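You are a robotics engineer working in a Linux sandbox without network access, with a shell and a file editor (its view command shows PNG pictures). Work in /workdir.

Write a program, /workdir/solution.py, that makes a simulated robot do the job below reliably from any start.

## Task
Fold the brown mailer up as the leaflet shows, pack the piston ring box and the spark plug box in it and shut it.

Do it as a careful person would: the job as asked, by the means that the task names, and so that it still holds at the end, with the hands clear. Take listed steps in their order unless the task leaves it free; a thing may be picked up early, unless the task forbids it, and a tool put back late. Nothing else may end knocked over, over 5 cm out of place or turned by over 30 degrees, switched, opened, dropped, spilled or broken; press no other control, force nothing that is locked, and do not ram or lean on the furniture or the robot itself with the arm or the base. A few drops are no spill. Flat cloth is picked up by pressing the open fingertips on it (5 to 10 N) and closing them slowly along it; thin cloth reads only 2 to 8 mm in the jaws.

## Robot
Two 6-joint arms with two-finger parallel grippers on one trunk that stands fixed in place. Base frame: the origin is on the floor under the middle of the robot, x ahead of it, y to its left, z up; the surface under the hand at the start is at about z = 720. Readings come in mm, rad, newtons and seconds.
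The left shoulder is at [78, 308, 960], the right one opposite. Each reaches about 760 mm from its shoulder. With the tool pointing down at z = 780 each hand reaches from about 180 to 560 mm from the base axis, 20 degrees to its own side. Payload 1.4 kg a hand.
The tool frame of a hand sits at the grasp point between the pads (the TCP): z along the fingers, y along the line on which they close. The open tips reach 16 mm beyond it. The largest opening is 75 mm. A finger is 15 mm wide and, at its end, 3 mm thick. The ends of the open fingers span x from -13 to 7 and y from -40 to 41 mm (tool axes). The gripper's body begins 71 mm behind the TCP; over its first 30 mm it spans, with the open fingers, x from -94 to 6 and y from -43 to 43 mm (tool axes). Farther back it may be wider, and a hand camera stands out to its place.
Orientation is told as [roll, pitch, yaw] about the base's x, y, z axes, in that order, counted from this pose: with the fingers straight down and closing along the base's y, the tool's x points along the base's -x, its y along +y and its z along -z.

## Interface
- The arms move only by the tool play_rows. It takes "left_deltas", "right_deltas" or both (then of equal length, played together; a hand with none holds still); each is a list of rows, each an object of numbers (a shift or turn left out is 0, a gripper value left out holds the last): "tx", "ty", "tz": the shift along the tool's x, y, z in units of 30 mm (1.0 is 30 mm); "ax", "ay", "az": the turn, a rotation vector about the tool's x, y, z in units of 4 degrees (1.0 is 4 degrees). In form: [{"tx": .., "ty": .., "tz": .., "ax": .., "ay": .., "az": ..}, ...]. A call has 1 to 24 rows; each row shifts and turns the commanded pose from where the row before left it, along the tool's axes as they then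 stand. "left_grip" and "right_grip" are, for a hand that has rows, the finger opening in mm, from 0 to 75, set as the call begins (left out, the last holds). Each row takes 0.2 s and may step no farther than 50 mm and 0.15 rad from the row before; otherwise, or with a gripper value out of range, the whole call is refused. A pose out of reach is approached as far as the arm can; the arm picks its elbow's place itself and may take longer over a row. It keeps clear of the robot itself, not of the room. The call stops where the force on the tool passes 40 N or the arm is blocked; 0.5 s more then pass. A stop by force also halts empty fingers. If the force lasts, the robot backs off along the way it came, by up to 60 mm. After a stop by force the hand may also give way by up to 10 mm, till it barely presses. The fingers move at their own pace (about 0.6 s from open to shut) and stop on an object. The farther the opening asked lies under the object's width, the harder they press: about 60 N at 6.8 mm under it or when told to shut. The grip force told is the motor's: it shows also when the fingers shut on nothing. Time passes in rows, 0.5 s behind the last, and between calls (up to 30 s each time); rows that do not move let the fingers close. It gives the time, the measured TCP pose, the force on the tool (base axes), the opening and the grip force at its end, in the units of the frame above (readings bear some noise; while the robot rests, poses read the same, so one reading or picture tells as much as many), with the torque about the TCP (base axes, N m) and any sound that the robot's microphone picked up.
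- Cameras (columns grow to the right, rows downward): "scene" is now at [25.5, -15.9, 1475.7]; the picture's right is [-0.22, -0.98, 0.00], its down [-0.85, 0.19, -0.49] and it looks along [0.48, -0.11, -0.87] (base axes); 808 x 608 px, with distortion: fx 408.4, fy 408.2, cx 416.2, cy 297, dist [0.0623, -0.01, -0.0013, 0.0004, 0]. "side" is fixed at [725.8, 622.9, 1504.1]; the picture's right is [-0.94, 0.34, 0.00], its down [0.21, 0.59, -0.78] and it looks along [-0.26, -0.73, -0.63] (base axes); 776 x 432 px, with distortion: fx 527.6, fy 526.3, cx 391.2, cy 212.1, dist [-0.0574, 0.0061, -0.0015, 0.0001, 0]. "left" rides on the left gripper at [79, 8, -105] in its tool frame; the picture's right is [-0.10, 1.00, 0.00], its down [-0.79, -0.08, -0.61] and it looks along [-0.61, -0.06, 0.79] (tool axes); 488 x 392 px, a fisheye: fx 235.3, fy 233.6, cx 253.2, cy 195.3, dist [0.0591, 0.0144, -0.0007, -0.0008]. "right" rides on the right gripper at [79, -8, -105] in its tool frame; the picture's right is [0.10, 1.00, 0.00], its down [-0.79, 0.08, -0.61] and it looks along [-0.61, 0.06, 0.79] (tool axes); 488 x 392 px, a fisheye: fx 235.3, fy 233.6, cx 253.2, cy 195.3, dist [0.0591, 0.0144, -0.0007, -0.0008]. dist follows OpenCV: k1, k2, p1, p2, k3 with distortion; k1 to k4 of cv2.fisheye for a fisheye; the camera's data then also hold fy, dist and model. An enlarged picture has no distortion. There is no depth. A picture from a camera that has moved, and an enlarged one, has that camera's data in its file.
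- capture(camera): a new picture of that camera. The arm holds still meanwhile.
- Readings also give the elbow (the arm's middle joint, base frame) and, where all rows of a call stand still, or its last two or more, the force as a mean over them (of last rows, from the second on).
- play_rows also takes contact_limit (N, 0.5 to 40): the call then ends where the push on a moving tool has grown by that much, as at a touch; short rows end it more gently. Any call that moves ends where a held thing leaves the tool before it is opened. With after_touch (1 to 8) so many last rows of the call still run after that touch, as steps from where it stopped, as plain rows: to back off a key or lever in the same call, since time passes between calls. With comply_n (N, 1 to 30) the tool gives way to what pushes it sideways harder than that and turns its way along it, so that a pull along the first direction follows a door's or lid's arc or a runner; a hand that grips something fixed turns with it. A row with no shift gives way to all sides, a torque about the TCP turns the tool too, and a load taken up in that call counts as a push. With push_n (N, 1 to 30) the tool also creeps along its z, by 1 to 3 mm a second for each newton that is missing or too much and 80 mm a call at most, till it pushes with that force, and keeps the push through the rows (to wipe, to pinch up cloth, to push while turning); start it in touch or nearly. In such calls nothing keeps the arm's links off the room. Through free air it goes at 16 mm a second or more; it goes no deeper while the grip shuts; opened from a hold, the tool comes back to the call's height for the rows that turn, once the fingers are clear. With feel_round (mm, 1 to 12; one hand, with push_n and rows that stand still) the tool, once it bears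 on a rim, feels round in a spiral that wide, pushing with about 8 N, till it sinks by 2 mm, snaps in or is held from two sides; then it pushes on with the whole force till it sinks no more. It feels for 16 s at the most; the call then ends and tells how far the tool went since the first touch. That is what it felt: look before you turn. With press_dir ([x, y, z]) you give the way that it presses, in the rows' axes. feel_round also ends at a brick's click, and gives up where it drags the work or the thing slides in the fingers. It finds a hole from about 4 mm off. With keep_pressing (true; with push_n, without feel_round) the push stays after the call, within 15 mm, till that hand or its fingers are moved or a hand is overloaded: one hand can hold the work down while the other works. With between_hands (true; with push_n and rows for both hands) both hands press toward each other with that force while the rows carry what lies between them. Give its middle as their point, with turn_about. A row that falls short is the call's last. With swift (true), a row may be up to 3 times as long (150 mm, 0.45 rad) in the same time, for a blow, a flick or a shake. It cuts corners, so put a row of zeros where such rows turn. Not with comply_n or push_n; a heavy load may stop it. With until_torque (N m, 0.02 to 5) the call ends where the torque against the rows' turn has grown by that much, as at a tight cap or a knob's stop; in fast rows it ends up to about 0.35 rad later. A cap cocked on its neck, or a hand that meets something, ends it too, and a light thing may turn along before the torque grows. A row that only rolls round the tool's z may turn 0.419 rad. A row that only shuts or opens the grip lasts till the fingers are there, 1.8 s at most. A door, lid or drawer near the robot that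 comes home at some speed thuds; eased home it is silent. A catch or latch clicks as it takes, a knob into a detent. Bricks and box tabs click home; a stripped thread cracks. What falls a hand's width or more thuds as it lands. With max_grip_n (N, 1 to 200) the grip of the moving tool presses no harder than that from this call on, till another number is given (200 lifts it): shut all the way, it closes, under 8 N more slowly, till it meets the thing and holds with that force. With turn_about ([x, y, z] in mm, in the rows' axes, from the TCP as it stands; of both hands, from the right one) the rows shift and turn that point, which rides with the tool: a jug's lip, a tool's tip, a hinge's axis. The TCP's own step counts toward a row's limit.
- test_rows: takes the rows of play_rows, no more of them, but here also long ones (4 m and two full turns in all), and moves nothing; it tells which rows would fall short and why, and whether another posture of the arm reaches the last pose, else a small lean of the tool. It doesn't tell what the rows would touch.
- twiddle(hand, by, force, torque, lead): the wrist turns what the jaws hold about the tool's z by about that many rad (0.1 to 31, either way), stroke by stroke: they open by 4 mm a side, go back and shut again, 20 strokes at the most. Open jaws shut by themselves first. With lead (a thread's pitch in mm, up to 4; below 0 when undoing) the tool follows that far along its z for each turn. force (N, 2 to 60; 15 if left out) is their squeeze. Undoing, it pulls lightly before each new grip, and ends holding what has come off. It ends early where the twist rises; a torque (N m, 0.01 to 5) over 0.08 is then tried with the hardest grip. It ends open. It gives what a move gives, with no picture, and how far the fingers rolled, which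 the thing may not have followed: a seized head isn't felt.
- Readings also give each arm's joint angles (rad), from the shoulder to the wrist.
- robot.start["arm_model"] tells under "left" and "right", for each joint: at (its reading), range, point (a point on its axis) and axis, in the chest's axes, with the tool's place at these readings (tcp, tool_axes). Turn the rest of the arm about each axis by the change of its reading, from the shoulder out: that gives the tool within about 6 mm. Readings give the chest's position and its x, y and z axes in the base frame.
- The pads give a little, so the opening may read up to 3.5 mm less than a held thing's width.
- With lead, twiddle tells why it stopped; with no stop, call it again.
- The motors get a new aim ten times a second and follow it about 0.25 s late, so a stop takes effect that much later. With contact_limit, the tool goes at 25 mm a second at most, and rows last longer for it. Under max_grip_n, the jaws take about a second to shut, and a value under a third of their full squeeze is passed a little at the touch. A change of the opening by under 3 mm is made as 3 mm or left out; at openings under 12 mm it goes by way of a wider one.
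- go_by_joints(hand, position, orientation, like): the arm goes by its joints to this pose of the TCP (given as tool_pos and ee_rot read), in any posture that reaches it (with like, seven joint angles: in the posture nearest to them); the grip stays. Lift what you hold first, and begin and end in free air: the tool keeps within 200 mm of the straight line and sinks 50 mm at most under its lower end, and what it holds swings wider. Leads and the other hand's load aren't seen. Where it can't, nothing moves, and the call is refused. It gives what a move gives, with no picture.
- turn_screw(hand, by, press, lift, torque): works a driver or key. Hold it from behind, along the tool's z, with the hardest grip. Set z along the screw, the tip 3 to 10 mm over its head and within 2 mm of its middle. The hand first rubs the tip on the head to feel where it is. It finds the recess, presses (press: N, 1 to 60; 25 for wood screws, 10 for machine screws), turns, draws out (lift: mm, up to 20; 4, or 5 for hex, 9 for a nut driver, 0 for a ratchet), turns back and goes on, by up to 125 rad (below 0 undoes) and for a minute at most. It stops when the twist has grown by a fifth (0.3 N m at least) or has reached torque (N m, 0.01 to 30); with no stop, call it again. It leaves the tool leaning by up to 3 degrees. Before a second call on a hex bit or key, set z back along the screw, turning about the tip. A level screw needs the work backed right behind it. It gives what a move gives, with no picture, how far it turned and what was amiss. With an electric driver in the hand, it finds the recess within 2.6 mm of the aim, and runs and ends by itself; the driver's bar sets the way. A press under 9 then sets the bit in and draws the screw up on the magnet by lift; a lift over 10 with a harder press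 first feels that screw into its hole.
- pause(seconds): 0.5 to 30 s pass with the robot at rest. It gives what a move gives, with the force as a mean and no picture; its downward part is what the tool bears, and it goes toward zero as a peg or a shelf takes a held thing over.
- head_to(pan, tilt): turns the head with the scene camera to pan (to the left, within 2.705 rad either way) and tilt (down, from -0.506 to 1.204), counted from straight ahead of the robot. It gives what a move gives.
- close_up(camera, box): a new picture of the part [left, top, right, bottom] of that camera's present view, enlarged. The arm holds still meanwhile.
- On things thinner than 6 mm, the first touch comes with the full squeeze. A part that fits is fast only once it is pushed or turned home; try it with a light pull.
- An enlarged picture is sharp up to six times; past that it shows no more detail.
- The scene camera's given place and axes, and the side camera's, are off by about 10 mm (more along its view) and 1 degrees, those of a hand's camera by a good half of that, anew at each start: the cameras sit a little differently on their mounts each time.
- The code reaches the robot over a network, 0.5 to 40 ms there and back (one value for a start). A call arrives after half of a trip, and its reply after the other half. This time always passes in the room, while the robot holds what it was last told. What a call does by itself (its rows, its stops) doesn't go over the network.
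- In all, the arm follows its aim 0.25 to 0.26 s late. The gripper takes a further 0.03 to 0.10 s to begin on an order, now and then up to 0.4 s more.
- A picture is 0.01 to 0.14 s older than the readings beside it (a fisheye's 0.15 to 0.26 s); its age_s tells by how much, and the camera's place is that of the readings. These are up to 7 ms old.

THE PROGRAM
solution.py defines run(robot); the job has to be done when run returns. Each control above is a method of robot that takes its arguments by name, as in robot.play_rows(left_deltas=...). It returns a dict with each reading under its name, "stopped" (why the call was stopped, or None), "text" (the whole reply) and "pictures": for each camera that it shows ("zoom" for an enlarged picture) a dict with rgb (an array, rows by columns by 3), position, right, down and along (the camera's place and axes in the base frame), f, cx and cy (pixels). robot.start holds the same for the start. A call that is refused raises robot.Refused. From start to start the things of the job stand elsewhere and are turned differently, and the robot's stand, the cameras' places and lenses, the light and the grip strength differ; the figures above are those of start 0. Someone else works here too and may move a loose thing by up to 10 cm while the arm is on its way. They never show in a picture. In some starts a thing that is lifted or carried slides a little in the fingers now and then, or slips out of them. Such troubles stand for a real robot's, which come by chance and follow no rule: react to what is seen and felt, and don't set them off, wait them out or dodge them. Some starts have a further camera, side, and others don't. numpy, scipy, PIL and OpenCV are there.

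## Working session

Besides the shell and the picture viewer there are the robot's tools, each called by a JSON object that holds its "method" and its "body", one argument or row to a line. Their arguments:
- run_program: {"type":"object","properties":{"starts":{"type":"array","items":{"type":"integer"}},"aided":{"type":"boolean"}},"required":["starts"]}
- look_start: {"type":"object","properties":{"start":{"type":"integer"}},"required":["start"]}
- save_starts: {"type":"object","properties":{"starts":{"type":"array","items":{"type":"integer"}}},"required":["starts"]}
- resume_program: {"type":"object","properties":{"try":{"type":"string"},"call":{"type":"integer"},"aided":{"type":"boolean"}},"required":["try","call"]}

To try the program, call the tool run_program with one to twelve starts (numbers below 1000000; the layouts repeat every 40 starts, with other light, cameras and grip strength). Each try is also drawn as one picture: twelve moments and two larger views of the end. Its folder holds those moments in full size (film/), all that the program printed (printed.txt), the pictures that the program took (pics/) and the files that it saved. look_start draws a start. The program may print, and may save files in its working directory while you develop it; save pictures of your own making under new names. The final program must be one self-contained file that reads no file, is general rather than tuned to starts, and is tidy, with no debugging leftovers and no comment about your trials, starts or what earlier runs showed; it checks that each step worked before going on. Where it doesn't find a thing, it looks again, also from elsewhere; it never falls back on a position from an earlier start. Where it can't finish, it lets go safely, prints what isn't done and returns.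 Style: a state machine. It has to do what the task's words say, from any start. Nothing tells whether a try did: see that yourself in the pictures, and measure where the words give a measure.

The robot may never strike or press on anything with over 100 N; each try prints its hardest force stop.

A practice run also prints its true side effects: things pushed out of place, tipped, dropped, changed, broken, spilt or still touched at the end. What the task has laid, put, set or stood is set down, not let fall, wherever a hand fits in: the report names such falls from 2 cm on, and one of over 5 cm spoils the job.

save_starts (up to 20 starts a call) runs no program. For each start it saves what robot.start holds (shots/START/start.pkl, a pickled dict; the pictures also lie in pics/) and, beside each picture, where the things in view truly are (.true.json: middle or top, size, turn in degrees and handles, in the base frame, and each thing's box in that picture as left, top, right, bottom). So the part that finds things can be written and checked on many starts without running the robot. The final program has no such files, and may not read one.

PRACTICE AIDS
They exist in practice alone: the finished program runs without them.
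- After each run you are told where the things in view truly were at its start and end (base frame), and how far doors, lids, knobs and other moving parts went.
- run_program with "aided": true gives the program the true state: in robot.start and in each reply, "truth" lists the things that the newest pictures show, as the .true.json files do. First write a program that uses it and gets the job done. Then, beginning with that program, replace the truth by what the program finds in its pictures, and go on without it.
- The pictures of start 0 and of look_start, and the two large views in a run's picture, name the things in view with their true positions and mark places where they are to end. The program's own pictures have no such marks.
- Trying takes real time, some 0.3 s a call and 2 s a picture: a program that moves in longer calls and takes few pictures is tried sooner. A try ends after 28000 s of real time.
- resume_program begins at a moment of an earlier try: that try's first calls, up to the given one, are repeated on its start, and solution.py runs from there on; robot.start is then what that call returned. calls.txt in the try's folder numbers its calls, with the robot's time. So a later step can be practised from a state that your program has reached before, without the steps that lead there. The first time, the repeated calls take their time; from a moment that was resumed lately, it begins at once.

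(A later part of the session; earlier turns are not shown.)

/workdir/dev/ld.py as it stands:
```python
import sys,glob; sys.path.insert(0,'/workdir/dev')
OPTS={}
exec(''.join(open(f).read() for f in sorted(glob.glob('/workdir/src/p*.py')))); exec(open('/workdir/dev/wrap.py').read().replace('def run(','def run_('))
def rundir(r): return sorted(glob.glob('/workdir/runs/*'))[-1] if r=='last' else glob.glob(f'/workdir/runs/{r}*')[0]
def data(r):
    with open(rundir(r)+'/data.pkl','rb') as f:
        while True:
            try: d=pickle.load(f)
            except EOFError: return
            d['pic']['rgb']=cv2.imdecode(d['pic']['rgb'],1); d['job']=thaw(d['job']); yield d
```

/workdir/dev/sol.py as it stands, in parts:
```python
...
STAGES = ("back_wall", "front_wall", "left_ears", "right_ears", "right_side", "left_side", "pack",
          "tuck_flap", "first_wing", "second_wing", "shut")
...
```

{"method": "run_program", "body": {
  "starts": [0,2,3,6,9,12,14,20],
  "aided": true
}}

```text
start 0: the program ran to its end; ended at 338 s after 223 calls; force stops 0; side effects: none; picture: runs/077_start0/film.png
truly, at the start (base frame, mm): brown mailer middle [309.0, -171.0, 721.0], turned -146.0 degrees; piston ring box middle [573.0, -90.0, 728.0], turned -14.0 degrees; brown mailer inside top [311.0, -174.0, 723.0], turned -146.0 degrees; spark plug box middle [645.0, 56.0, 730.0], turned -91.0 degrees; brown mailer back wall middle [354.0, -237.0, 721.0], turned to 0.0 degrees (shut 90.0, open 0.0); brown mailer right back ear middle [266.0, -294.0, 721.0], turned to 0.0 degrees (shut 90.0, open 0.0); brown mailer lid middle [398.0, -302.0, 721.0], turned to -0.0 degrees (shut 90.0, open 0.0); brown mailer right outer wall middle [213.0, -236.0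, 721.0], turned to -0.0 degrees (shut 90.0, open 0.0); brown mailer right lid wing middle [318.0, -356.0, 721.0], turned to -0.0 degrees (shut 90.0, open 0.0); brown mailer right wall top middle [186.0, -254.0, 721.0], turned to -0.0 degrees (shut 90.0, open 0.0); brown mailer left back ear middle [439.0, -177.0, 721.0], turned to 0.0 degrees (shut 90.0, open 0.0); brown mailer front wall middle [264.0, -105.0, 721.0], turned to -0.0 degrees (shut 90.0, open 0.0); brown mailer right front ear middle [178.0, -164.0, 721.0], turned to -0.0 degrees (shut 90.0, open 0.0); brown mailer left outer wall middle [404.0, -106.0, 721.0], turned to -0.0 degrees (shut 90.0, open 0.0); brown mailer right inner wall middle [159.0, -272.0, 721.0], turned to -0.0 degrees (shut 90.0, open 0.0); brown mailer left lid wing middle [477.0, -248.0, 721.0], turned to 0.0 degrees (shut 90.0, open 0.0)
truly, at the end (base frame, mm): brown mailer middle [309.0, -171.0, 721.0], turned -146.0 degrees; piston ring box middle [573.0, -90.0, 728.0], turned -14.0 degrees; brown mailer inside top [311.0, -174.0, 723.0], turned -146.0 degrees; spark plug box middle [620.0, 57.0, 730.0], turned -105.0 degrees; brown mailer right lid wing middle [318.0, -356.0, 721.0], turned to -0.0 degrees (shut 90.0, open 0.0); lapping stick middle [421.0, -441.0, 729.0], turned -127.0 degrees; brown mailer right back ear middle [266.0, -294.0, 721.0], turned to 0.0 degrees (shut 90.0, open 0.0); wire brush middle [332.0, -544.0, 740.0], turned -60.0 degrees; brown mailer lid middle [398.0, -302.0, 721.0], turned to -0.0 degrees (shut 90.0, open 0.0); brown mailer tuck flap middle [439.0, -364.0, 721.0], turned to -0.0 degrees (shut 90.0, open 0.0); spark plug middle [177.0, -569.0, 728.0], turned -85.0 degrees; brown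 mailer back wall middle [354.0, -237.0, 721.0], turned to 0.0 degrees (shut 90.0, open 0.0); brown mailer right wall top middle [186.0, -254.0, 721.0], turned to -0.0 degrees (shut 90.0, open 0.0); brown mailer right inner wall middle [159.0, -272.0, 721.0], turned to -0.0 degrees (shut 90.0, open 0.0); brown mailer right outer wall middle [213.0, -236.0, 721.0], turned to -0.0 degrees (shut 90.0, open 0.0); brown mailer left lid wing middle [477.0, -248.0, 721.0], turned to 0.0 degrees (shut 90.0, open 0.0)
truly, parts that move: brown mailer back wall turns from 90 (shut) to 0 (open) degrees: 0 at the start, 0 to 0 on the way, 0 at the end; brown mailer right back ear turns from 90 (shut) to 0 (open) degrees: 0 at the start, 0 to 0 on the way, 0 at the end; brown mailer lid turns from 90 (shut) to 0 (open) degrees: -0 at the start, -0 to -0 on the way, -0 at the end; brown mailer right outer wall turns from 90 (shut) to 0 (open) degrees: -0 at the start, -0 to -0 on the way, -0 at the end; brown mailer right lid wing turns from 90 (shut) to 0 (open) degrees: -0 at the start, -0 to -0 on the way, -0 at the end; brown mailer right wall top turns from 90 (shut) to 0 (open) degrees: -0 at the start, -0 to -0 on the way, -0 at the end; brown mailer left back ear turns from 90 (shut) to 0 (open) degrees: 0 at the start, 0 to 0 on the way, 0 at the end; brown mailer front wall turns from 90 (shut) to 0 (open) degrees: -0 at the start, -0 to -0 on the way, -0 at the end
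[115] Setback in park: the boxes are still in the way
[217] Setback in park: the boxes are still in the way
Not done: back wall, front wall, left ears, right ears, right side, left side, pack, tuck flap, first wing, second wing, shut
END 223 park 16:37:36 cpu=63

start 2: the program ran to its end; ended at 770 s after 385 calls; force stops 0; side effects: none; picture: runs/077_start2/film.png
truly, at the start (base frame, mm): brown mailer middle [426.0, -179.0, 721.0], turned -89.0 degrees; piston ring box middle [416.0, 168.0, 728.0], turned -63.0 degrees; brown mailer inside top [430.0, -179.0, 723.0], turned -89.0 degrees; spark plug box middle [618.0, 41.0, 730.0], turned -83.0 degrees; brown mailer front wall middle [347.0, -180.0, 721.0], turned to 0.0 degrees (shut 90.0, open 0.0); brown mailer left front ear middle [346.0, -75.0, 721.0], turned to -0.0 degrees (shut 90.0, open 0.0); brown mailer right front ear middle [349.0, -284.0, 721.0], turned to -0.0 degrees (shut 90.0, open 0.0); brown mailer left outer wall middle [425.0, -63.0, 721.0], turned to -0.0 degrees (shut 90.0, open 0.0); brown mailer left wall top middle [424.0, -30.0, 721.0], turned to -0.0 degrees (shut 90.0, open 0.0); brown mailer right outer wall middle [428.0, -294.0, 721.0], turned to -0.0 degrees (shut 90.0, open 0.0); brown mailer left inner wall middle [424.0, 2.0, 721.0], turned to -0.0 degrees (shut 90.0, open 0.0); brown mailer right wall top middle [428.0, -327.0, 721.0], turned to -0.0 degrees (shut 90.0, open 0.0); brown mailer back wall middle [506.0, -177.0, 721.0], turned to -0.0 degrees (shut 90.0, open 0.0); brown mailer left back ear middle [503.0, -73.0, 721.0], turned to 0.0 degrees (shut 90.0, open 0.0); brown mailer right inner wall middle [429.0, -359.0, 721.0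], turned to -0.0 degrees (shut 90.0, open 0.0); brown mailer right back ear middle [506.0, -282.0, 721.0], turned to 0.0 degrees (shut 90.0, open 0.0)
truly, at the end (base frame, mm): brown mailer middle [415.0, 5.0, 721.0], turned -91.0 degrees; piston ring box middle [390.0, 373.0, 728.0], turned 14.0 degrees; brown mailer inside top [419.0, 5.0, 723.0], turned -91.0 degrees; spark plug box middle [496.0, 389.0, 730.0], turned 13.0 degrees; brown mailer right lid wing middle [466.0, -92.0, 830.0], turned to -0.8 degrees (shut 90.0, open 0.0); brown mailer left lid wing middle [468.0, 100.0, 830.0], turned to -1.1 degrees (shut 90.0, open 0.0); brown mailer left wall top middle [416.0, 87.0, 781.0], turned to 80.3 degrees (shut 90.0, open 0.0); brown mailer right wall top middle [414.0, -78.0, 781.0], turned to 80.3 degrees (shut 90.0, open 0.0); brown mailer left front ear middle [387.0, 88.0, 750.0], turned to 89.4 degrees (shut 90.0, open 0.0); brown mailer right front ear middle [385.0, -78.0, 750.0], turned to 89.4 degrees (shut 90.0, open 0.0); brown mailer left outer wall middle [416.0, 91.0, 751.0], turned to 89.6 degrees (shut 90.0, open 0.0); brown mailer right outer wall middle [414.0, -81.0, 751.0], turned to 89.6 degrees (shut 90.0, open 0.0); brown mailer left inner wall middle [416.0, 83.0, 753.0], turned to 98.9 degrees (shut 90.0, open 0.0); brown mailer right inner wall middle [414.0, -74.0, 753.0], turned to 98.9 degrees (shut 90.0, open 0.0); brown mailer left back ear middle [444.0, 87.0, 750.0], turned to 89.4 degrees (shut 90.0, open 0.0); brown mailer right back ear middle [442.0, -78.0, 750.0], turned to 89.4 degrees (shut 90.0, open 0.0)
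truly, parts that move: brown mailer front wall turns from 90 (shut) to 0 (open) degrees: 0 at the start, 0 to 138.2 on the way, 89 at the end; brown mailer left front ear turns from 90 (shut) to 0 (open) degrees: -0 at the start, -4.5 to 147.2 on the way, 89.4 at the end; brown mailer right front ear turns from 90 (shut) to 0 (open) degrees: -0 at the start, -4.7 to 149.7 on the way, 89.4 at the end; brown mailer left outer wall turns from 90 (shut) to 0 (open) degrees: -0 at the start, -3.6 to 90.1 on the way, 89.6 at the end; brown mailer left wall top turns from 90 (shut) to 0 (open) degrees: -0 at the start, -0.2 to 98.6 on the way, 80.3 at the end; brown mailer right outer wall turns from 90 (shut) to 0 (open) degrees: -0 at the start, -1.6 to 90.1 on the way, 89.6 at the end; brown mailer left inner wall turns from 90 (shut) to 0 (open) degrees: -0 at the start, -0.1 to 111.9 on the way, 98.9 at the end; brown mailer right wall top turns from 90 (shut) to 0 (open) degrees: -0 at the start, -0.2 to 98.5 on the way, 80.3 at the end
[363] Setback in pack: the piston ring box is not where it was
[379] Setback in pack: the piston ring box is not where it was
Not done: pack, tuck flap, first wing, second wing, shut
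END 385 pack 16:50:29 cpu=66

start 3: the program ran to its end; ended at 189 s after 115 calls; force stops 0; side effects: none; picture: runs/077_start3/film.png
truly, at the start (base frame, mm): brown mailer middle [435.0, -150.0, 721.0], turned -140.0 degrees; piston ring box middle [723.0, -55.0, 728.0], turned 37.0 degrees; brown mailer inside top [438.0, -154.0, 723.0], turned -140.0 degrees; spark plug box middle [560.0, 61.0, 730.0], turned -41.0 degrees; brown mailer right wall top middle [321.0, -245.0, 721.0], turned to -0.0 degrees (shut 90.0, open 0.0); brown mailer right outer wall middle [346.0, -224.0, 721.0], turned to -0.0 degrees (shut 90.0, open 0.0); brown mailer right inner wall middle [297.0, -266.0, 721.0], turned to -0.0 degrees (shut 90.0, open 0.0); brown mailer right back ear middle [405.0, -278.0, 721.0], turned to 0.0 degrees (shut 90.0, open 0.0); brown mailer right front ear middle [305.0, -157.0, 721.0], turned to -0.0 degrees (shut 90.0, open 0.0); brown mailer right lid wing middle [463.0, -334.0, 721.0], turned to 0.0 degrees (shut 90.0, open 0.0); brown mailer back wall middle [487.0, -212.0, 721.0], turned to -0.0 degrees (shut 90.0, open 0.0); brown mailer front wall middle [384.0, -89.0, 721.0], turned to 0.0 degrees (shut 90.0, open 0.0); brown mailer lid middle [537.0, -272.0, 721.0], turned to -0.0 degrees (shut 90.0, open 0.0); lapping stick middle [491.0, -440.0, 729.0], turned -127.0 degrees; brown mailer left back ear middle [566.0, -144.0, 721.0], turned to 0.0 degrees (shut 90.0, open 0.0); brown mailer left outer wall middle [524.0, -77.0, 721.0], turned to -0.0 degrees (shut 90.0, open 0.0)
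truly, at the end (base frame, mm): brown mailer middle [435.0, -150.0, 721.0], turned -140.0 degrees; piston ring box middle [498.0, 62.0, 728.0], turned 40.0 degrees; brown mailer inside top [438.0, -154.0, 723.0], turned -140.0 degrees; spark plug box middle [644.0, 218.0, 730.0], turned -8.0 degrees; spark plug middle [248.0, -569.0, 728.0], turned -85.0 degrees; brown mailer right inner wall middle [297.0, -266.0, 721.0], turned to -0.0 degrees (shut 90.0, open 0.0); wire brush middle [403.0, -544.0, 740.0], turned -60.0 degrees; brown mailer right wall top middle [321.0, -245.0, 721.0], turned to -0.0 degrees (shut 90.0, open 0.0); brown mailer right back ear middle [405.0, -278.0, 721.0], turned to 0.0 degrees (shut 90.0, open 0.0); brown mailer right lid wing middle [463.0, -334.0, 721.0], turned to 0.0 degrees (shut 90.0, open 0.0); lapping stick middle [491.0, -440.0, 729.0], turned -127.0 degrees; brown mailer right outer wall middle [346.0, -224.0, 721.0], turned to -0.0 degrees (shut 90.0, open 0.0); brown mailer right front ear middle [305.0, -157.0, 721.0], turned to -0.0 degrees (shut 90.0, open 0.0); brown mailer back wall middle [487.0, -212.0, 721.0], turned to -0.0 degrees (shut 90.0, open 0.0); brown mailer lid middle [537.0, -272.0, 721.0], turned to -0.0 degrees (shut 90.0, open 0.0); head nut middle [334.0, -723.0, 729.0], turned -135.0 degrees
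truly, parts that move: brown mailer right wall top turns from 90 (shut) to 0 (open) degrees: -0 at the start, -0 to -0 on the way, -0 at the end; brown mailer right outer wall turns from 90 (shut) to 0 (open) degrees: -0 at the start, -0 to -0 on the way, -0 at the end; brown mailer right inner wall turns from 90 (shut) to 0 (open) degrees: -0 at the start, -0 to -0 on the way, -0 at the end; brown mailer right back ear turns from 90 (shut) to 0 (open) degrees: 0 at the start, 0 to 0 on the way, 0 at the end; brown mailer right front ear turns from 90 (shut) to 0 (open) degrees: -0 at the start, -0 to -0 on the way, -0 at the end; brown mailer right lid wing turns from 90 (shut) to 0 (open) degrees: 0 at the start, 0 to 0 on the way, 0 at the end; brown mailer back wall turns from 90 (shut) to 0 (open) degrees: -0 at the start, -0 to -0 on the way, -0 at the end; brown mailer front wall turns from 90 (shut) to 0 (open) degrees: 0 at the start, 0 to 0 on the way, 0 at the end
[86] Setback in park: the piston ring box is not in the fingers
[109] Setback in park: a row fell short
Not done: back wall, front wall, left ears, right ears, right side, left side, pack, tuck flap, first wing, second wing, shut
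END 115 park 16:33:57 cpu=26

start 6: the program ran to its end; ended at 719 s after 320 calls; force stops 0; side effects: none; picture: runs/077_start6/film.png
truly, at the start (base frame, mm): brown mailer middle [344.0, -83.0, 721.0], turned -109.0 degrees; piston ring box middle [524.0, 68.0, 728.0], turned 103.0 degrees; brown mailer inside top [348.0, -84.0, 723.0], turned -109.0 degrees; spark plug box middle [433.0, 175.0, 730.0], turned 139.0 degrees; brown mailer right back ear middle [385.0, -207.0, 721.0], turned to 0.0 degrees (shut 90.0, open 0.0); brown mailer right outer wall middle [307.0, -192.0, 721.0], turned to -0.0 degrees (shut 90.0, open 0.0); brown mailer right wall top middle [296.0, -223.0, 721.0], turned to -0.0 degrees (shut 90.0, open 0.0); brown mailer right inner wall middle [286.0, -253.0, 721.0], turned to -0.0 degrees (shut 90.0, open 0.0); brown mailer right lid wing middle [463.0, -225.0, 721.0], turned to 0.0 degrees (shut 90.0, open 0.0); brown mailer back wall middle [420.0, -109.0, 721.0], turned to -0.0 degrees (shut 90.0, open 0.0); brown mailer right front ear middle [236.0, -156.0, 721.0], turned to -0.0 degrees (shut 90.0, open 0.0); brown mailer lid middle [494.0, -134.0, 721.0], turned to -0.0 degrees (shut 90.0, open 0.0); lapping stick middle [350.0, -370.0, 729.0], turned -127.0 degrees; brown mailer front wall middle [269.0, -57.0, 721.0], turned to 0.0 degrees (shut 90.0, open 0.0); brown mailer tuck flap middle [565.0, -158.0, 721.0], turned to -0.0 degrees (shut 90.0, open 0.0); brown mailer left front ear middle [304.0, 42.0, 721.0], turned to -0.0 degrees (shut 90.0, open 0.0)
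truly, at the end (base frame, mm): brown mailer middle [377.0, 43.0, 721.0], turned -89.0 degrees; piston ring box middle [637.0, 286.0, 728.0], turned 179.0 degrees; brown mailer inside top [381.0, 43.0, 723.0], turned -89.0 degrees; spark plug box middle [595.0, 375.0, 730.0], turned -172.0 degrees; wire brush middle [262.0, -474.0, 740.0], turned -60.0 degrees; lapping stick middle [350.0, -370.0, 729.0], turned -127.0 degrees; piston middle [417.0, -530.0, 743.0], turned -105.0 degrees; spark plug middle [107.0, -498.0, 728.0], turned -85.0 degrees; brown mailer left inner wall middle [373.0, 223.0, 729.0], turned to 0.2 degrees (shut 90.0, open 0.0); steel rinsing cup middle [361.0, -658.0, 758.0], turned -135.0 degrees; brown mailer left wall top middle [373.0, 191.0, 726.0], turned to -0.3 degrees (shut 90.0, open 0.0); head nut middle [193.0, -653.0, 729.0], turned -135.0 degrees; copper washer middle [223.0, -682.0, 725.0], turned -135.0 degrees; head nut middle [175.0, -676.0, 729.0], turned -118.0 degrees; brown mailer left lid wing middle [457.0, 141.0, 825.0], turned to -1.3 degrees (shut 90.0, open 0.0); brown mailer left front ear middle [327.0, 127.0, 757.0], turned to 81.8 degrees (shut 90.0, open 0.0)
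truly, parts that move: brown mailer right back ear turns from 90 (shut) to 0 (open) degrees: 0 at the start, -42.5 to 148.8 on the way, 88.7 at the end; brown mailer right outer wall turns from 90 (shut) to 0 (open) degrees: -0 at the start, -4.8 to 2.9 on the way, 0 at the end; brown mailer right wall top turns from 90 (shut) to 0 (open) degrees: -0 at the start, -0.2 to 5 on the way, -0 at the end; brown mailer right inner wall turns from 90 (shut) to 0 (open) degrees: -0 at the start, -0 to 1.1 on the way, 0 at the end; brown mailer right lid wing turns from 90 (shut) to 0 (open) degrees: 0 at the start, 0 to 105.4 on the way, 62.7 at the end; brown mailer back wall turns from 90 (shut) to 0 (open) degrees: -0 at the start, -0 to 151.9 on the way, 73.5 at the end; brown mailer right front ear turns from 90 (shut) to 0 (open) degrees: -0 at the start, -12.1 to 150.2 on the way, 82.1 at the end; brown mailer lid turns from 90 (shut) to 0 (open) degrees: -0 at the start, -1.5 to 10.5 on the way, -1.2 at the end
[273] Setback in right_side: the mailer is not to be seen
[312] Setback in right_side: the mailer is not to be seen
Not done: right side, left side, pack, tuck flap, first wing, second wing, shut
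END 320 right_side 16:47:52 cpu=100

start 9: the program ran to its end; ended at 238 s after 135 calls; force stops 0; side effects: none; picture: runs/077_start9/film.png
truly, at the start (base frame, mm): brown mailer middle [330.0, -179.0, 721.0], turned -109.0 degrees; piston ring box middle [538.0, 17.0, 728.0], turned 175.0 degrees; brown mailer inside top [334.0, -180.0, 723.0], turned -109.0 degrees; spark plug box middle [621.0, -60.0, 730.0], turned 143.0 degrees; brown mailer right outer wall middle [292.0, -288.0, 721.0], turned to -0.0 degrees (shut 90.0, open 0.0); brown mailer back wall middle [405.0, -205.0, 721.0], turned to -0.0 degrees (shut 90.0, open 0.0); brown mailer right back ear middle [369.0, -303.0, 721.0], turned to 0.0 degrees (shut 90.0, open 0.0); brown mailer right wall top middle [281.0, -319.0, 721.0], turned to -0.0 degrees (shut 90.0, open 0.0); brown mailer front wall middle [255.0, -152.0, 721.0], turned to 0.0 degrees (shut 90.0, open 0.0); brown mailer right front ear middle [221.0, -251.0, 721.0], turned to -0.0 degrees (shut 90.0, open 0.0); brown mailer right inner wall middle [270.0, -349.0, 721.0], turned to -0.0 degrees (shut 90.0, open 0.0); brown mailer right lid wing middle [448.0, -322.0, 721.0], turned to 0.0 degrees (shut 90.0, open 0.0); brown mailer lid middle [479.0, -231.0, 721.0], turned to -0.0 degrees (shut 90.0, open 0.0); brown mailer left outer wall middle [368.0, -70.0, 721.0], turned to -0.0 degrees (shut 90.0, open 0.0); brown mailer left back ear middle [438.0, -106.0, 721.0], turned to 0.0 degrees (shut 90.0, open 0.0); brown mailer left front ear middle [290.0, -54.0, 721.0], turned to -0.0 degrees (shut 90.0, open 0.0)
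truly, at the end (base frame, mm): brown mailer middle [405.0, -28.0, 722.0], turned -90.0 degrees; piston ring box middle [637.0, 285.0, 728.0], turned 177.0 degrees; brown mailer inside top [409.0, -28.0, 723.0], turned -90.0 degrees; spark plug box middle [644.0, 179.0, 730.0], turned 168.0 degrees; lapping stick middle [385.0, -476.0, 729.0], turned -127.0 degrees; wire brush middle [297.0, -580.0, 740.0], turned -60.0 degrees; spark plug middle [142.0, -604.0, 728.0], turned -85.0 degrees; brown mailer right inner wall middle [405.0, -209.0, 722.0], turned to 0.1 degrees (shut 90.0, open 0.0); piston middle [453.0, -636.0, 743.0], turned -105.0 degrees; brown mailer right wall top middle [405.0, -177.0, 722.0], turned to -0.1 degrees (shut 90.0, open 0.0); brown mailer left inner wall middle [404.0, 152.0, 722.0], turned to -0.0 degrees (shut 90.0, open 0.0); brown mailer right front ear middle [326.0, -133.0, 722.0], turned to 0.0 degrees (shut 90.0, open 0.0); brown mailer right outer wall middle [405.0, -144.0, 722.0], turned to 0.0 degrees (shut 90.0, open 0.0); brown mailer left wall top middle [404.0, 120.0, 722.0], turned to 0.1 degrees (shut 90.0, open 0.0); head nut middle [228.0, -759.0, 729.0], turned -135.0 degrees; brown mailer left front ear middle [326.0, 76.0, 722.0], turned to 0.0 degrees (shut 90.0, open 0.0)
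truly, parts that move: brown mailer right outer wall turns from 90 (shut) to 0 (open) degrees: -0 at the start, -0 to 0.1 on the way, 0 at the end; brown mailer back wall turns from 90 (shut) to 0 (open) degrees: -0 at the start, -0.1 to 0.2 on the way, 0 at the end; brown mailer right back ear turns from 90 (shut) to 0 (open) degrees: 0 at the start, 0 to 0.1 on the way, 0 at the end; brown mailer right wall top turns from 90 (shut) to 0 (open) degrees: -0 at the start, -0.1 to -0 on the way, -0.1 at the end; brown mailer front wall turns from 90 (shut) to 0 (open) degrees: 0 at the start, 0 to 0 on the way, 0 at the end; brown mailer right front ear turns from 90 (shut) to 0 (open) degrees: -0 at the start, -0 to -0 on the way, 0 at the end; brown mailer right inner wall turns from 90 (shut) to 0 (open) degrees: -0 at the start, -0 to 0.1 on the way, 0.1 at the end; brown mailer right lid wing turns from 90 (shut) to 0 (open) degrees: 0 at the start, 0 to 0.1 on the way, 0.1 at the end
[106] Setback in back_wall: stopped in row 2 (left hand): the held thing left the tool; the commanded pose is now the measured one
[127] Setback in back_wall: stopped in row 2 (left hand): the held thing left the tool; the commanded pose is now the measured one
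Not done: back wall, front wall, left ears, right ears, right side, left side, pack, tuck flap, first wing, second wing, shut
END 135 back_wall 16:35:29 cpu=29

start 12: the program ran to its end; ended at 407 s after 230 calls; force stops 1, the hardest at 40 N; side effects: none; picture: runs/077_start12/film.png
truly, at the start (base frame, mm): brown mailer middle [473.0, -201.0, 721.0], turned -84.0 degrees; piston ring box middle [469.0, 181.0, 728.0], turned 22.0 degrees; brown mailer inside top [477.0, -201.0, 723.0], turned -84.0 degrees; spark plug box middle [624.0, 55.0, 730.0], turned -169.0 degrees; brown mailer right inner wall middle [491.0, -381.0, 721.0], turned to -0.0 degrees (shut 90.0, open 0.0); brown mailer right front ear middle [406.0, -313.0, 721.0], turned to -0.0 degrees (shut 90.0, open 0.0); brown mailer right wall top middle [488.0, -349.0, 721.0], turned to -0.0 degrees (shut 90.0, open 0.0); brown mailer right outer wall middle [485.0, -316.0, 721.0], turned to -0.0 degrees (shut 90.0, open 0.0); brown mailer front wall middle [394.0, -209.0, 721.0], turned to 0.0 degrees (shut 90.0, open 0.0); brown mailer right back ear middle [562.0, -298.0, 721.0], turned to 0.0 degrees (shut 90.0, open 0.0); spark plug middle [677.0, -577.0, 728.0], turned -40.0 degrees
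truly, at the end (base frame, mm): brown mailer middle [405.0, 2.0, 721.0], turned -92.0 degrees; piston ring box middle [396.0, 368.0, 728.0], turned 11.0 degrees; brown mailer inside top [409.0, 2.0, 723.0], turned -92.0 degrees; spark plug box middle [506.0, 369.0, 730.0], turned -172.0 degrees; brown mailer left inner wall middle [412.0, 183.0, 723.0], turned to 1.2 degrees (shut 90.0, open 0.0); brown mailer right inner wall middle [398.0, -178.0, 722.0], turned to 0.1 degrees (shut 90.0, open 0.0); brown mailer left wall top middle [411.0, 151.0, 722.0], turned to 1.1 degrees (shut 90.0, open 0.0); brown mailer right wall top middle [399.0, -146.0, 722.0], turned to -0.1 degrees (shut 90.0, open 0.0); brown mailer left front ear middle [331.0, 108.0, 732.0], turned to 21.8 degrees (shut 90.0, open 0.0); brown mailer left outer wall middle [410.0, 118.0, 722.0], turned to 0.0 degrees (shut 90.0, open 0.0); brown mailer right front ear middle [323.0, -99.0, 724.0], turned to 1.3 degrees (shut 90.0, open 0.0); brown mailer right outer wall middle [401.0, -113.0, 722.0], turned to 0.2 degrees (shut 90.0, open 0.0); brown mailer left lid wing middle [498.0, 95.0, 822.0], turned to 0.0 degrees (shut 90.0, open 0.0); brown mailer right lid wing middle [490.0, -97.0, 822.0], turned to 0.0 degrees (shut 90.0, open 0.0); brown mailer left back ear middle [471.0, 104.0, 747.0], turned to -3.3 degrees (shut 90.0, open 0.0); brown mailer right back ear middle [466.0, -104.0, 746.0], turned to -12.3 degrees (shut 90.0, open 0.0)
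truly, parts that move: brown mailer right inner wall turns from 90 (shut) to 0 (open) degrees: -0 at the start, -0 to 0.1 on the way, 0.1 at the end; brown mailer right front ear turns from 90 (shut) to 0 (open) degrees: -0 at the start, -0 to 1.6 on the way, 1.3 at the end; brown mailer right wall top turns from 90 (shut) to 0 (open) degrees: -0 at the start, -0.1 to -0 on the way, -0.1 at the end; brown mailer right outer wall turns from 90 (shut) to 0 (open) degrees: -0 at the start, -0 to 1.7 on the way, 0.2 at the end; brown mailer front wall turns from 90 (shut) to 0 (open) degrees: 0 at the start, -0.1 to 21.9 on the way, 5 at the end; brown mailer right back ear turns from 90 (shut) to 0 (open) degrees: 0 at the start, -27.6 to 0 on the way, -12.3 at the end; brown mailer left front ear turns from 90 (shut) to 0 (open) degrees: -0 at the start, -0 to 49 on the way, 21.8 at the end; brown mailer back wall turns from 90 (shut) to 0 (open) degrees: -0 at the start, -0 to 147.7 on the way, 68.2 at the end
[122] Setback in back_wall: stopped in row 6 (left hand): the held thing left the tool; the commanded pose is now the measured one
[198] Setback in front_wall: stopped in row 7 (right hand): the force on the tool passed its limit at 40 N (the readings are from after the stop); the commanded pose is now the measured one
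[222] Setback in front_wall: stopped in row 2 (left hand): the held thing left the tool; the commanded pose is now the measured one
Not done: front wall, left ears, right ears, right side, left side, pack, tuck flap, first wing, second wing, shut
END 230 front_wall 16:39:43 cpu=48

start 14: the program ran to its end; ended at 1018 s after 509 calls; force stops 0; side effects: none; picture: runs/077_start14/film.png
truly, at the start (base frame, mm): brown mailer middle [332.0, -126.0, 721.0], turned -127.0 degrees; piston ring box middle [520.0, 162.0, 728.0], turned 137.0 degrees; brown mailer inside top [335.0, -128.0, 723.0], turned -127.0 degrees; spark plug box middle [548.0, -34.0, 730.0], turned -180.0 degrees; brown mailer back wall middle [396.0, -174.0, 721.0], turned to -0.0 degrees (shut 90.0, open 0.0); brown mailer right back ear middle [332.0, -256.0, 721.0], turned to 0.0 degrees (shut 90.0, open 0.0); brown mailer right lid wing middle [402.0, -297.0, 721.0], turned to 0.0 degrees (shut 90.0, open 0.0); brown mailer lid middle [459.0, -220.0, 721.0], turned to -0.0 degrees (shut 90.0, open 0.0); brown mailer right outer wall middle [263.0, -218.0, 721.0], turned to -0.0 degrees (shut 90.0, open 0.0); brown mailer tuck flap middle [519.0, -265.0, 721.0], turned to -0.0 degrees (shut 90.0, open 0.0); brown mailer right wall top middle [243.0, -245.0, 721.0], turned to -0.0 degrees (shut 90.0, open 0.0); brown mailer left lid wing middle [516.0, -143.0, 721.0], turned to 0.0 degrees (shut 90.0, open 0.0); brown mailer left back ear middle [457.0, -89.0, 721.0], turned to 0.0 degrees (shut 90.0, open 0.0); brown mailer right inner wall middle [224.0, -270.0, 721.0], turned to -0.0 degrees (shut 90.0, open 0.0); lapping stick middle [314.0, -405.0, 729.0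], turned -127.0 degrees; brown mailer right front ear middle [207.0, -162.0, 721.0], turned to -0.0 degrees (shut 90.0, open 0.0)
truly, at the end (base frame, mm): brown mailer middle [413.0, 27.0, 721.0], turned -81.0 degrees; piston ring box middle [415.0, 50.0, 731.0], turned -171.0 degrees; brown mailer inside top [417.0, 28.0, 723.0], turned -81.0 degrees; spark plug box middle [419.0, -5.0, 733.0], turned -174.0 degrees; lapping stick middle [314.0, -405.0, 729.0], turned -127.0 degrees; wire brush middle [226.0, -509.0, 740.0], turned -60.0 degrees; piston middle [382.0, -566.0, 743.0], turned -105.0 degrees; spark plug middle [71.0, -533.0, 728.0], turned -85.0 degrees; leaflet middle [622.0, -446.0, 974.0], turned -133.0 degrees; steel rinsing cup middle [325.0, -693.0, 758.0], turned -135.0 degrees; brown mailer left lid wing middle [450.0, 130.0, 830.0], turned to -0.8 degrees (shut 90.0, open 0.0); head nut middle [158.0, -688.0, 729.0], turned -135.0 degrees; brown mailer left wall top middle [400.0, 108.0, 781.0], turned to 81.4 degrees (shut 90.0, open 0.0); rusty wheel ramp middle [725.0, -355.0, 781.0], turned -133.0 degrees; brown mailer left front ear middle [371.0, 104.0, 750.0], turned to 89.4 degrees (shut 90.0, open 0.0); brown mailer left outer wall middle [399.0, 112.0, 751.0], turned to 89.6 degrees (shut 90.0, open 0.0)
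truly, parts that move: brown mailer back wall turns from 90 (shut) to 0 (open) degrees: -0 at the start, -0 to 150.5 on the way, 89.4 at the end; brown mailer right back ear turns from 90 (shut) to 0 (open) degrees: 0 at the start, -37.1 to 142 on the way, 89.4 at the end; brown mailer right lid wing turns from 90 (shut) to 0 (open) degrees: 0 at the start, -94.1 to 0.1 on the way, -54.7 at the end; brown mailer lid turns from 90 (shut) to 0 (open) degrees: -0 at the start, -1.2 to 11.6 on the way, -0.9 at the end; brown mailer right outer wall turns from 90 (shut) to 0 (open) degrees: -0 at the start, -1.6 to 90.4 on the way, 89.6 at the end; brown mailer tuck flap turns from 90 (shut) to 0 (open) degrees: -0 at the start, -0 to 0.4 on the way, 0.4 at the end; brown mailer right wall top turns from 90 (shut) to 0 (open) degrees: -0 at the start, -0.1 to 96.3 on the way, 81.5 at the end; brown mailer left lid wing turns from 90 (shut) to 0 (open) degrees: 0 at the start, -0.8 to 0 on the way, -0.8 at the end
[214] Setback in left_ears: the mailer has wandered off
[469] Setback in tuck_flap: the mailer has moved
[503] Setback in tuck_flap: the mailer has moved
Not done: tuck flap, first wing, second wing, shut
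END 509 tuck_flap 16:56:31 cpu=107

start 20: the program ran to its end; ended at 440 s after 237 calls; force stops 0; side effects: none; picture: runs/077_start20/film.png
truly, at the start (base frame, mm): brown mailer middle [370.0, -141.0, 721.0], turned -104.0 degrees; piston ring box middle [519.0, 36.0, 728.0], turned -54.0 degrees; brown mailer inside top [374.0, -142.0, 723.0], turned -104.0 degrees; spark plug box middle [657.0, -47.0, 730.0], turned 61.0 degrees; brown mailer right outer wall middle [343.0, -253.0, 721.0], turned to -0.0 degrees (shut 90.0, open 0.0); brown mailer right front ear middle [270.0, -224.0, 721.0], turned to -0.0 degrees (shut 90.0, open 0.0); brown mailer right wall top middle [336.0, -285.0, 721.0], turned to -0.0 degrees (shut 90.0, open 0.0); brown mailer front wall middle [293.0, -122.0, 721.0], turned to 0.0 degrees (shut 90.0, open 0.0); brown mailer right back ear middle [422.0, -261.0, 721.0], turned to 0.0 degrees (shut 90.0, open 0.0); brown mailer right inner wall middle [328.0, -316.0, 721.0], turned to -0.0 degrees (shut 90.0, open 0.0); brown mailer back wall middle [448.0, -159.0, 721.0], turned to -0.0 degrees (shut 90.0, open 0.0); brown mailer right lid wing middle [502.0, -271.0, 721.0], turned to 0.0 degrees (shut 90.0, open 0.0); brown mailer left front ear middle [318.0, -21.0, 721.0], turned to -0.0 degrees (shut 90.0, open 0.0); brown mailer left outer wall middle [397.0, -28.0, 721.0], turned to -0.0 degrees (shut 90.0, open 0.0); brown mailer lid middle [524.0, -178.0, 721.0], turned to -0.0 degrees (shut 90.0, open 0.0); brown mailer left back ear middle [471.0, -57.0, 721.0], turned to 0.0 degrees (shut 90.0, open 0.0)
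truly, at the end (base frame, mm): brown mailer middle [410.0, -85.0, 721.0], turned -91.0 degrees; piston ring box middle [650.0, 220.0, 728.0], turned -9.0 degrees; brown mailer inside top [414.0, -85.0, 723.0], turned -91.0 degrees; spark plug box middle [647.0, 104.0, 730.0], turned -21.0 degrees; lapping stick middle [420.0, -511.0, 729.0], turned -127.0 degrees; brown mailer right inner wall middle [406.0, -265.0, 722.0], turned to 0.2 degrees (shut 90.0, open 0.0); wire brush middle [332.0, -615.0, 740.0], turned -60.0 degrees; brown mailer right wall top middle [407.0, -233.0, 722.0], turned to -0.2 degrees (shut 90.0, open 0.0); spark plug middle [177.0, -639.0, 728.0], turned -85.0 degrees; brown mailer right front ear middle [329.0, -187.0, 722.0], turned to 0.1 degrees (shut 90.0, open 0.0); brown mailer right outer wall middle [407.0, -200.0, 722.0], turned to 0.0 degrees (shut 90.0, open 0.0); brown mailer right lid wing middle [500.0, -183.0, 821.0], turned to 0.0 degrees (shut 90.0, open 0.0); brown mailer right back ear middle [473.0, -191.0, 746.0], turned to -10.7 degrees (shut 90.0, open 0.0); piston middle [488.0, -672.0, 743.0], turned -105.0 degrees; brown mailer left inner wall middle [415.0, 95.0, 722.0], turned to -0.0 degrees (shut 90.0, open 0.0); brown mailer front wall middle [331.0, -83.0, 722.0], turned to 0.0 degrees (shut 90.0, open 0.0)
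truly, parts that move: brown mailer right outer wall turns from 90 (shut) to 0 (open) degrees: -0 at the start, -2.6 to 0.1 on the way, 0 at the end; brown mailer right front ear turns from 90 (shut) to 0 (open) degrees: -0 at the start, -0 to 0.1 on the way, 0.1 at the end; brown mailer right wall top turns from 90 (shut) to 0 (open) degrees: -0 at the start, -0.2 to 1.5 on the way, -0.2 at the end; brown mailer front wall turns from 90 (shut) to 0 (open) degrees: 0 at the start, 0 to 0 on the way, 0 at the end; brown mailer right back ear turns from 90 (shut) to 0 (open) degrees: 0 at the start, -29.7 to 35.1 on the way, -10.7 at the end; brown mailer right inner wall turns from 90 (shut) to 0 (open) degrees: -0 at the start, -0 to 0.4 on the way, 0.2 at the end; brown mailer back wall turns from 90 (shut) to 0 (open) degrees: -0 at the start, -0 to 148.7 on the way, 67.5 at the end; brown mailer right lid wing turns from 90 (shut) to 0 (open) degrees: 0 at the start, 0 to 0 on the way, 0 at the end
[127] Setback in back_wall: stopped in row 3 (right hand): the held thing left the tool; the commanded pose is now the measured one
[208] Setback in front_wall: stopped in row 2 (left hand): the held thing left the tool; the commanded pose is now the measured one
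[229] Setback in front_wall: stopped in row 2 (left hand): the held thing left the tool; the commanded pose is now the measured one
Not done: front wall, left ears, right ears, right side, left side, pack, tuck flap, first wing, second wing, shut
END 237 front_wall 16:40:27 cpu=44
```

```bash
cd /workdir
for s in 0 3; do echo "#### $s"; cut -c1-170 runs/077_start$s/trace.txt | head -32; done; echo; echo "#### 2"; grep -v LOOK runs/077_start2/trace.txt | tail -12 | cut -c1-170
```

```text
#### 0
== [0] find 16:30:13 t=0 cpu=1
[5] LOOK 0.90 box 309,-171,0 -146 t0 | 
[6] LOOK 0.94 box 309,-171,0 -146 t0 | 
[8] sight l 0.79 corr [13.4 18.  15.7]
[13] sight r 0.84 corr [-10.6   8.2   6.8]
edge -46.0 198 target [405. -30. 720.] [(array([573., -96., 728.]), -14), (array([646.,  49., 730.]), -91)]
== [20] park 16:31:01 t=30 cpu=9
[22] sight l 0.00 corr [0. 0. 0.]
   [22] parcel from hand 1.2 [-5.3 -1.3  0. ] -1.0
[33] sight l 0.00 corr [0. 0. 0.]
   [33] parcel from hand 1.07 [-7.2  0.5  0. ] -1.0
[45] sight l 0.00 corr [0. 0. 0.]
   [45] parcel from hand 0.86 [-6.2  7.   0. ] -1.0
[56] sight l 0.00 corr [0. 0. 0.]
   [56] parcel from hand 0.82 [-8.   1.7  0. ] 0.0
[67] sight l 0.00 corr [0. 0. 0.]
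   [67] parcel from hand 0.79 [-8.  7.  0.] -1.0
[80] sight l 0.00 corr [0. 0. 0.]
   [80] parcel from hand 0.86 [-6.2  7.2  0. ] 0.0
[92] sight l 0.00 corr [0. 0. 0.]
   [92] parcel from hand 0.82 [-6.2  7.5  0. ] 0.0
[103] sight l 0.00 corr [0. 0. 0.]
   [103] parcel from hand 0.86 [-6.7  7.5  0. ] 0.0
Setback in park: the boxes are still in the way
== [115] recover 16:34:26 t=176 cpu=35
[120] LOOK 0.94 box 309,-171,0 -146 t0 | 
== [122] park 16:34:35 t=182 cpu=36
[124] sight l 0.00 corr [0. 0. 0.]
   [124] parcel from hand 0.8 [-6.2  7.5  0. ] 0.0
[136] sight l 0.00 corr [0. 0. 0.]
   [136] parcel from hand 0.76 [-8.3  1.8  0. ] 0.0
[147] sight l 0.00 corr [0. 0. 0.]
#### 3
== [0] find 16:29:46 t=0 cpu=1
[5] LOOK 0.93 box 435,-150,0 -140 t0 | 
[6] LOOK 0.96 box 435,-150,0 -140 t0 | 
[8] sight l 0.86 corr [ 0.7 10.6 12.2]
[13] sight r 0.89 corr [-6.5  8.1 11.7]
edge -45.0 251 target [410. -90. 720.] [(array([716., -62., 728.]), 37), (array([554.,  55., 730.]), -41)]
== [20] park 16:30:35 t=29 cpu=9
   [22] parcel from hand 1.46 [-2.2  1.3  0. ] 0.0
   [29] gripped l goal [-231.1  -79.5    7. ] miss [-0.5 -0.4  0.4] F [ 0.6 -2.6  0.2] gap 23.4 13.5
   [40] parcel from hand 0.93 [-1.3 -4.   0. ] 0.0
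   [52] parcel from hand 0.95 [-0.3 -3.7  0. ] 0.0
   [63] parcel from hand 0.91 [-1.3 -2.2  0. ] -2.0
   [77] parcel from hand 0.94 [-2.2  0.5  0. ] 0.0
   [86] gripped r goal [-263.   116.5    8.7] miss [  6.   -4.9 -12.7] F [-1.1  0.2 -0.6] gap 0.0 0.0
Setback in park: the piston ring box is not in the fingers
== [86] recover 16:33:01 t=144 cpu=22
[93] LOOK 0.96 box 435,-150,0 -140 t0 | 
== [95] park 16:33:18 t=154 cpu=24
   [97] parcel from hand 1.11 [0.5 0.  0. ] 0.0
   [104] gripped r goal [-264.6  117.6    8.7] miss [-0.7  1.   5.5] F [ 2.6 -1.5  0.5] gap 54.4 14.0
   [109] TEXT right hand out of reach, approached as far as the arm can: row 1 (row 1: the arm can't take that pose from this posture; short by 0.0 mm and 0.052 rad)
Setback in park: a row fell short
Not done: back wall, front wall, left ears, right ears, right side, left side, pack, tuck flap, first wing, second wing, shut

#### 2
== [356] pack 16:49:45 t=728 cpu=60
[363] sight l 0.00 corr [0. 0. 0.]
   [363] parcel from hand 0.7 [6.2 3.2 0. ] -1.0
Setback in pack: the piston ring box is not where it was
== [363] recover 16:50:00 t=740 cpu=62
== [372] park 16:50:11 t=750 cpu=63
== [372] drag 16:50:11 t=750 cpu=63
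== [372] pack 16:50:11 t=750 cpu=63
[379] sight l 0.00 corr [0. 0. 0.]
   [379] parcel from hand 0.69 [8.  4.5 0. ] 0.0
Setback in pack: the piston ring box is not where it was
Not done: pack, tuck flap, first wing, second wing, shut
```

```bash
cd /workdir; for s in 9 12 20; do echo "#### $s"; sed -n '/back_wall/,$p' runs/077_start$s/trace.txt | cut -c1-150 | head -34; done
```

```text
#### 9
== [82] back_wall 16:33:27 t=147 cpu=24
   [87] pin r goal [0.  5.  2.8] miss [ 0.3  1.8 -0.9] F [ 0.7 -1.5 24.9] gap 0.0 40.3
[98] LOOK 0.95 box 408,-30,0 -90 t0 | lbe=11
   [106] STOP stopped in row 2 (left hand): the held thing left the tool; the commanded pose is now the measured one
Setback in back_wall: stopped in row 2 (left hand): the held thing left the tool; the commanded pose is now the measured one
== [106] recover 16:34:26 t=186 cpu=26
[115] LOOK 0.96 box 406,-29,1 -90 t0 | 
== [117] park 16:34:50 t=202 cpu=28
== [117] drag 16:34:50 t=202 cpu=28
== [117] back_wall 16:34:50 t=202 cpu=28
   [122] pin r goal [-0.   5.   2.8] miss [-0.7  3.1 -0.7] F [ 0.2 -1.7 23.4] gap 0.0 39.9
   [127] STOP stopped in row 2 (left hand): the held thing left the tool; the commanded pose is now the measured one
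Setback in back_wall: stopped in row 2 (left hand): the held thing left the tool; the commanded pose is now the measured one
Not done: back wall, front wall, left ears, right ears, right side, left side, pack, tuck flap, first wing, second wing, shut
#### 12
== [82] back_wall 16:33:43 t=140 cpu=23
   [89] pin r goal [0.  5.  2.8] miss [ 0.6  1.8 -2.5] F [ 0.6 -1.4 23.2] gap 0.0 46.0
[100] LOOK 0.95 box 417,-7,0 -93 t0 | lbe=8
[111] LOOK 0.95 box 417,-7,0 -93 t0 | lbe=26
   [122] STOP stopped in row 6 (left hand): the held thing left the tool; the commanded pose is now the measured one
Setback in back_wall: stopped in row 6 (left hand): the held thing left the tool; the commanded pose is now the measured one
== [122] recover 16:35:27 t=203 cpu=27
[131] LOOK 0.59 box 415,-6,0 -94 t0 | lbe=26
[131] LOOK 0.94 box 415,-6,0 -94 t0 | lbe=26
== [133] park 16:35:52 t=219 cpu=32
== [133] drag 16:35:52 t=219 cpu=32
[146] LOOK 0.91 box 412,3,1 -91 t0 | lbe=26
[147] LOOK 0.93 box 412,3,1 -91 t0 | lbe=26
== [147] back_wall 16:36:31 t=251 cpu=37
   [155] pin r goal [190.    0.    2.8] miss [-1.8  0.6 -1.3] F [ 0.3 -2.2 21.8] gap 65.9 0.1
   [160] pushed l goal [-45.   17.9  36.5] miss [-0.6  7.9 -9.9] F [-1.2  2.7  8.5] gap 0.0 45.5
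[161] peek pushed box 412,3,0 -91 t0 | B=141 lid=10 lbe=-7 rbe=-7
[164] LOOK 0.89 box 412,3,1 -91 t0 | B=88[86] lid=4 lbe=-3 rbe=-12
   [169] pushed l goal [-20.  119.9 168.8] miss [0.7 1.6 1.6] F [-1.3 -2.4 -0.1] gap 0.0 45.4
[170] peek pushed box 412,3,1 -91 t0 | B=65 lbe=-3 rbe=-12
[172] LOOK 0.93 box 412,3,1 -91 t0 | B=66 lbe=-3 rbe=-12
== [172] front_wall 16:38:02 t=314 cpu=43
   [178] pin r goal [-0.  -5.   2.8] miss [-0.2  1.1 -0.6] F [ 1.7 -1.4 23.6] gap 0.0 46.2
[189] LOOK 0.91 box 412,3,0 -91 t0 | B=66 lfe=21 lbe=-3 rbe=-12
   [198] STOP stopped in row 7 (right hand): the force on the tool passed its limit at 40 N (the readings are from after the stop); the commanded pose
Setback in front_wall: stopped in row 7 (right hand): the force on the tool passed its limit at 40 N (the readings are from after the stop); the comma
== [198] recover 16:38:52 t=353 cpu=45
[207] LOOK 0.94 box 408,1,0 -92 t0 | lfe=22 lbe=-3 rbe=-12
== [209] park 16:39:09 t=369 cpu=47
== [209] drag 16:39:09 t=369 cpu=47
== [209] front_wall 16:39:09 t=369 cpu=47
   [214] pin r goal [-0.  -5.   2.8] miss [ 2.5  1.5 -2. ] F [ 2.6 -1.7 23.1] gap 0.0 46.2
   [222] STOP stopped in row 2 (left hand): the held thing left the tool; the commanded pose is now the measured one
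Setback in front_wall: stopped in row 2 (left hand): the held thing left the tool; the commanded pose is now the measured one
#### 20
== [101] back_wall 16:34:23 t=175 cpu=26
   [107] pin l goal [-0.   5.   2.8] miss [-2.1  5.9 -0.7] F [-0.3 -1.4 21. ] gap 0.0 35.5
[118] LOOK 0.95 box 417,-86,0 -91 t0 | rbe=12
   [127] STOP stopped in row 3 (right hand): the held thing left the tool; the commanded pose is now the measured one
Setback in back_wall: stopped in row 3 (right hand): the held thing left the tool; the commanded pose is now the measured one
== [127] recover 16:35:23 t=215 cpu=28
[136] LOOK 0.97 box 414,-86,1 -92 t0 | rbe=14
== [138] park 16:35:43 t=232 cpu=30
== [138] drag 16:35:43 t=232 cpu=30
== [138] back_wall 16:35:44 t=232 cpu=30
   [143] pin l goal [0.  5.  2.8] miss [-2.9  2.1 -1.5] F [-0.9 -0.1 20.1] gap 0.0 39.3
[154] LOOK 0.95 box 414,-86,0 -92 t0 | B=44[42] rbe=17
   [160] pin r goal [190.    0.    2.8] miss [-1.5  0.3 -2.5] F [ 1.4 -3.3 22.5] gap 65.3 0.1
   [166] pushed l goal [-45.   17.9  36.5] miss [-3.   1.5 -5.8] F [-1.8  1.5  7.2] gap 0.0 39.0
[167] peek pushed box 414,-86,1 -91 t0 | B=138 lbe=-3
[170] LOOK 0.93 box 413,-86,1 -91 t0 | B=85 lbe=-5
   [175] pushed l goal [-45.   17.9  36.5] miss [ 0.2 11.8 -6. ] F [-2.7  2.1  8.6] gap 0.0 39.1
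[176] peek pushed box 413,-86,0 -91 t0 | B=142 lid=6 lbe=-11 rbe=-10
[179] LOOK 0.90 box 413,-86,1 -91 t0 | B=89 lbe=-14 rbe=-11[-3]
   [184] pushed l goal [-20.  128.4 165.2] miss [2.2 3.2 0.5] F [-3.  -3.4 -0.3] gap 0.0 39.2
[185] peek pushed box 413,-86,1 -91 t0 | B=65 lbe=-14 rbe=-11
[187] LOOK 0.94 box 413,-86,1 -91 t0 | B=67 lbe=-14 rbe=-11
== [187] front_wall 16:38:55 t=355 cpu=39
   [193] pin r goal [ 0.  -5.   2.8] miss [-1.4  1.2 -0.6] F [-0.  -1.5 24.4] gap 0.0 39.0
[203] LOOK 0.92 box 413,-86,0 -91 t0 | B=67 lfe=18 lbe=-14 rbe=-11
   [208] STOP stopped in row 2 (left hand): the held thing left the tool; the commanded pose is now the measured one
Setback in front_wall: stopped in row 2 (left hand): the held thing left the tool; the commanded pose is now the measured one
== [208] recover 16:39:38 t=389 cpu=41
[217] LOOK 0.95 box 412,-86,0 -91 t0 | rbe=-11
== [219] park 16:39:53 t=404 cpu=43
== [219] drag 16:39:53 t=404 cpu=43
== [219] front_wall 16:39:53 t=404 cpu=43
   [224] pin r goal [ 0.  -5.   2.8] miss [-2.2  1.1 -0.6] F [ 1.2 -0.6 24.3] gap 0.0 39.1
   [229] STOP stopped in row 2 (left hand): the held thing left the tool; the commanded pose is now the measured one
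```

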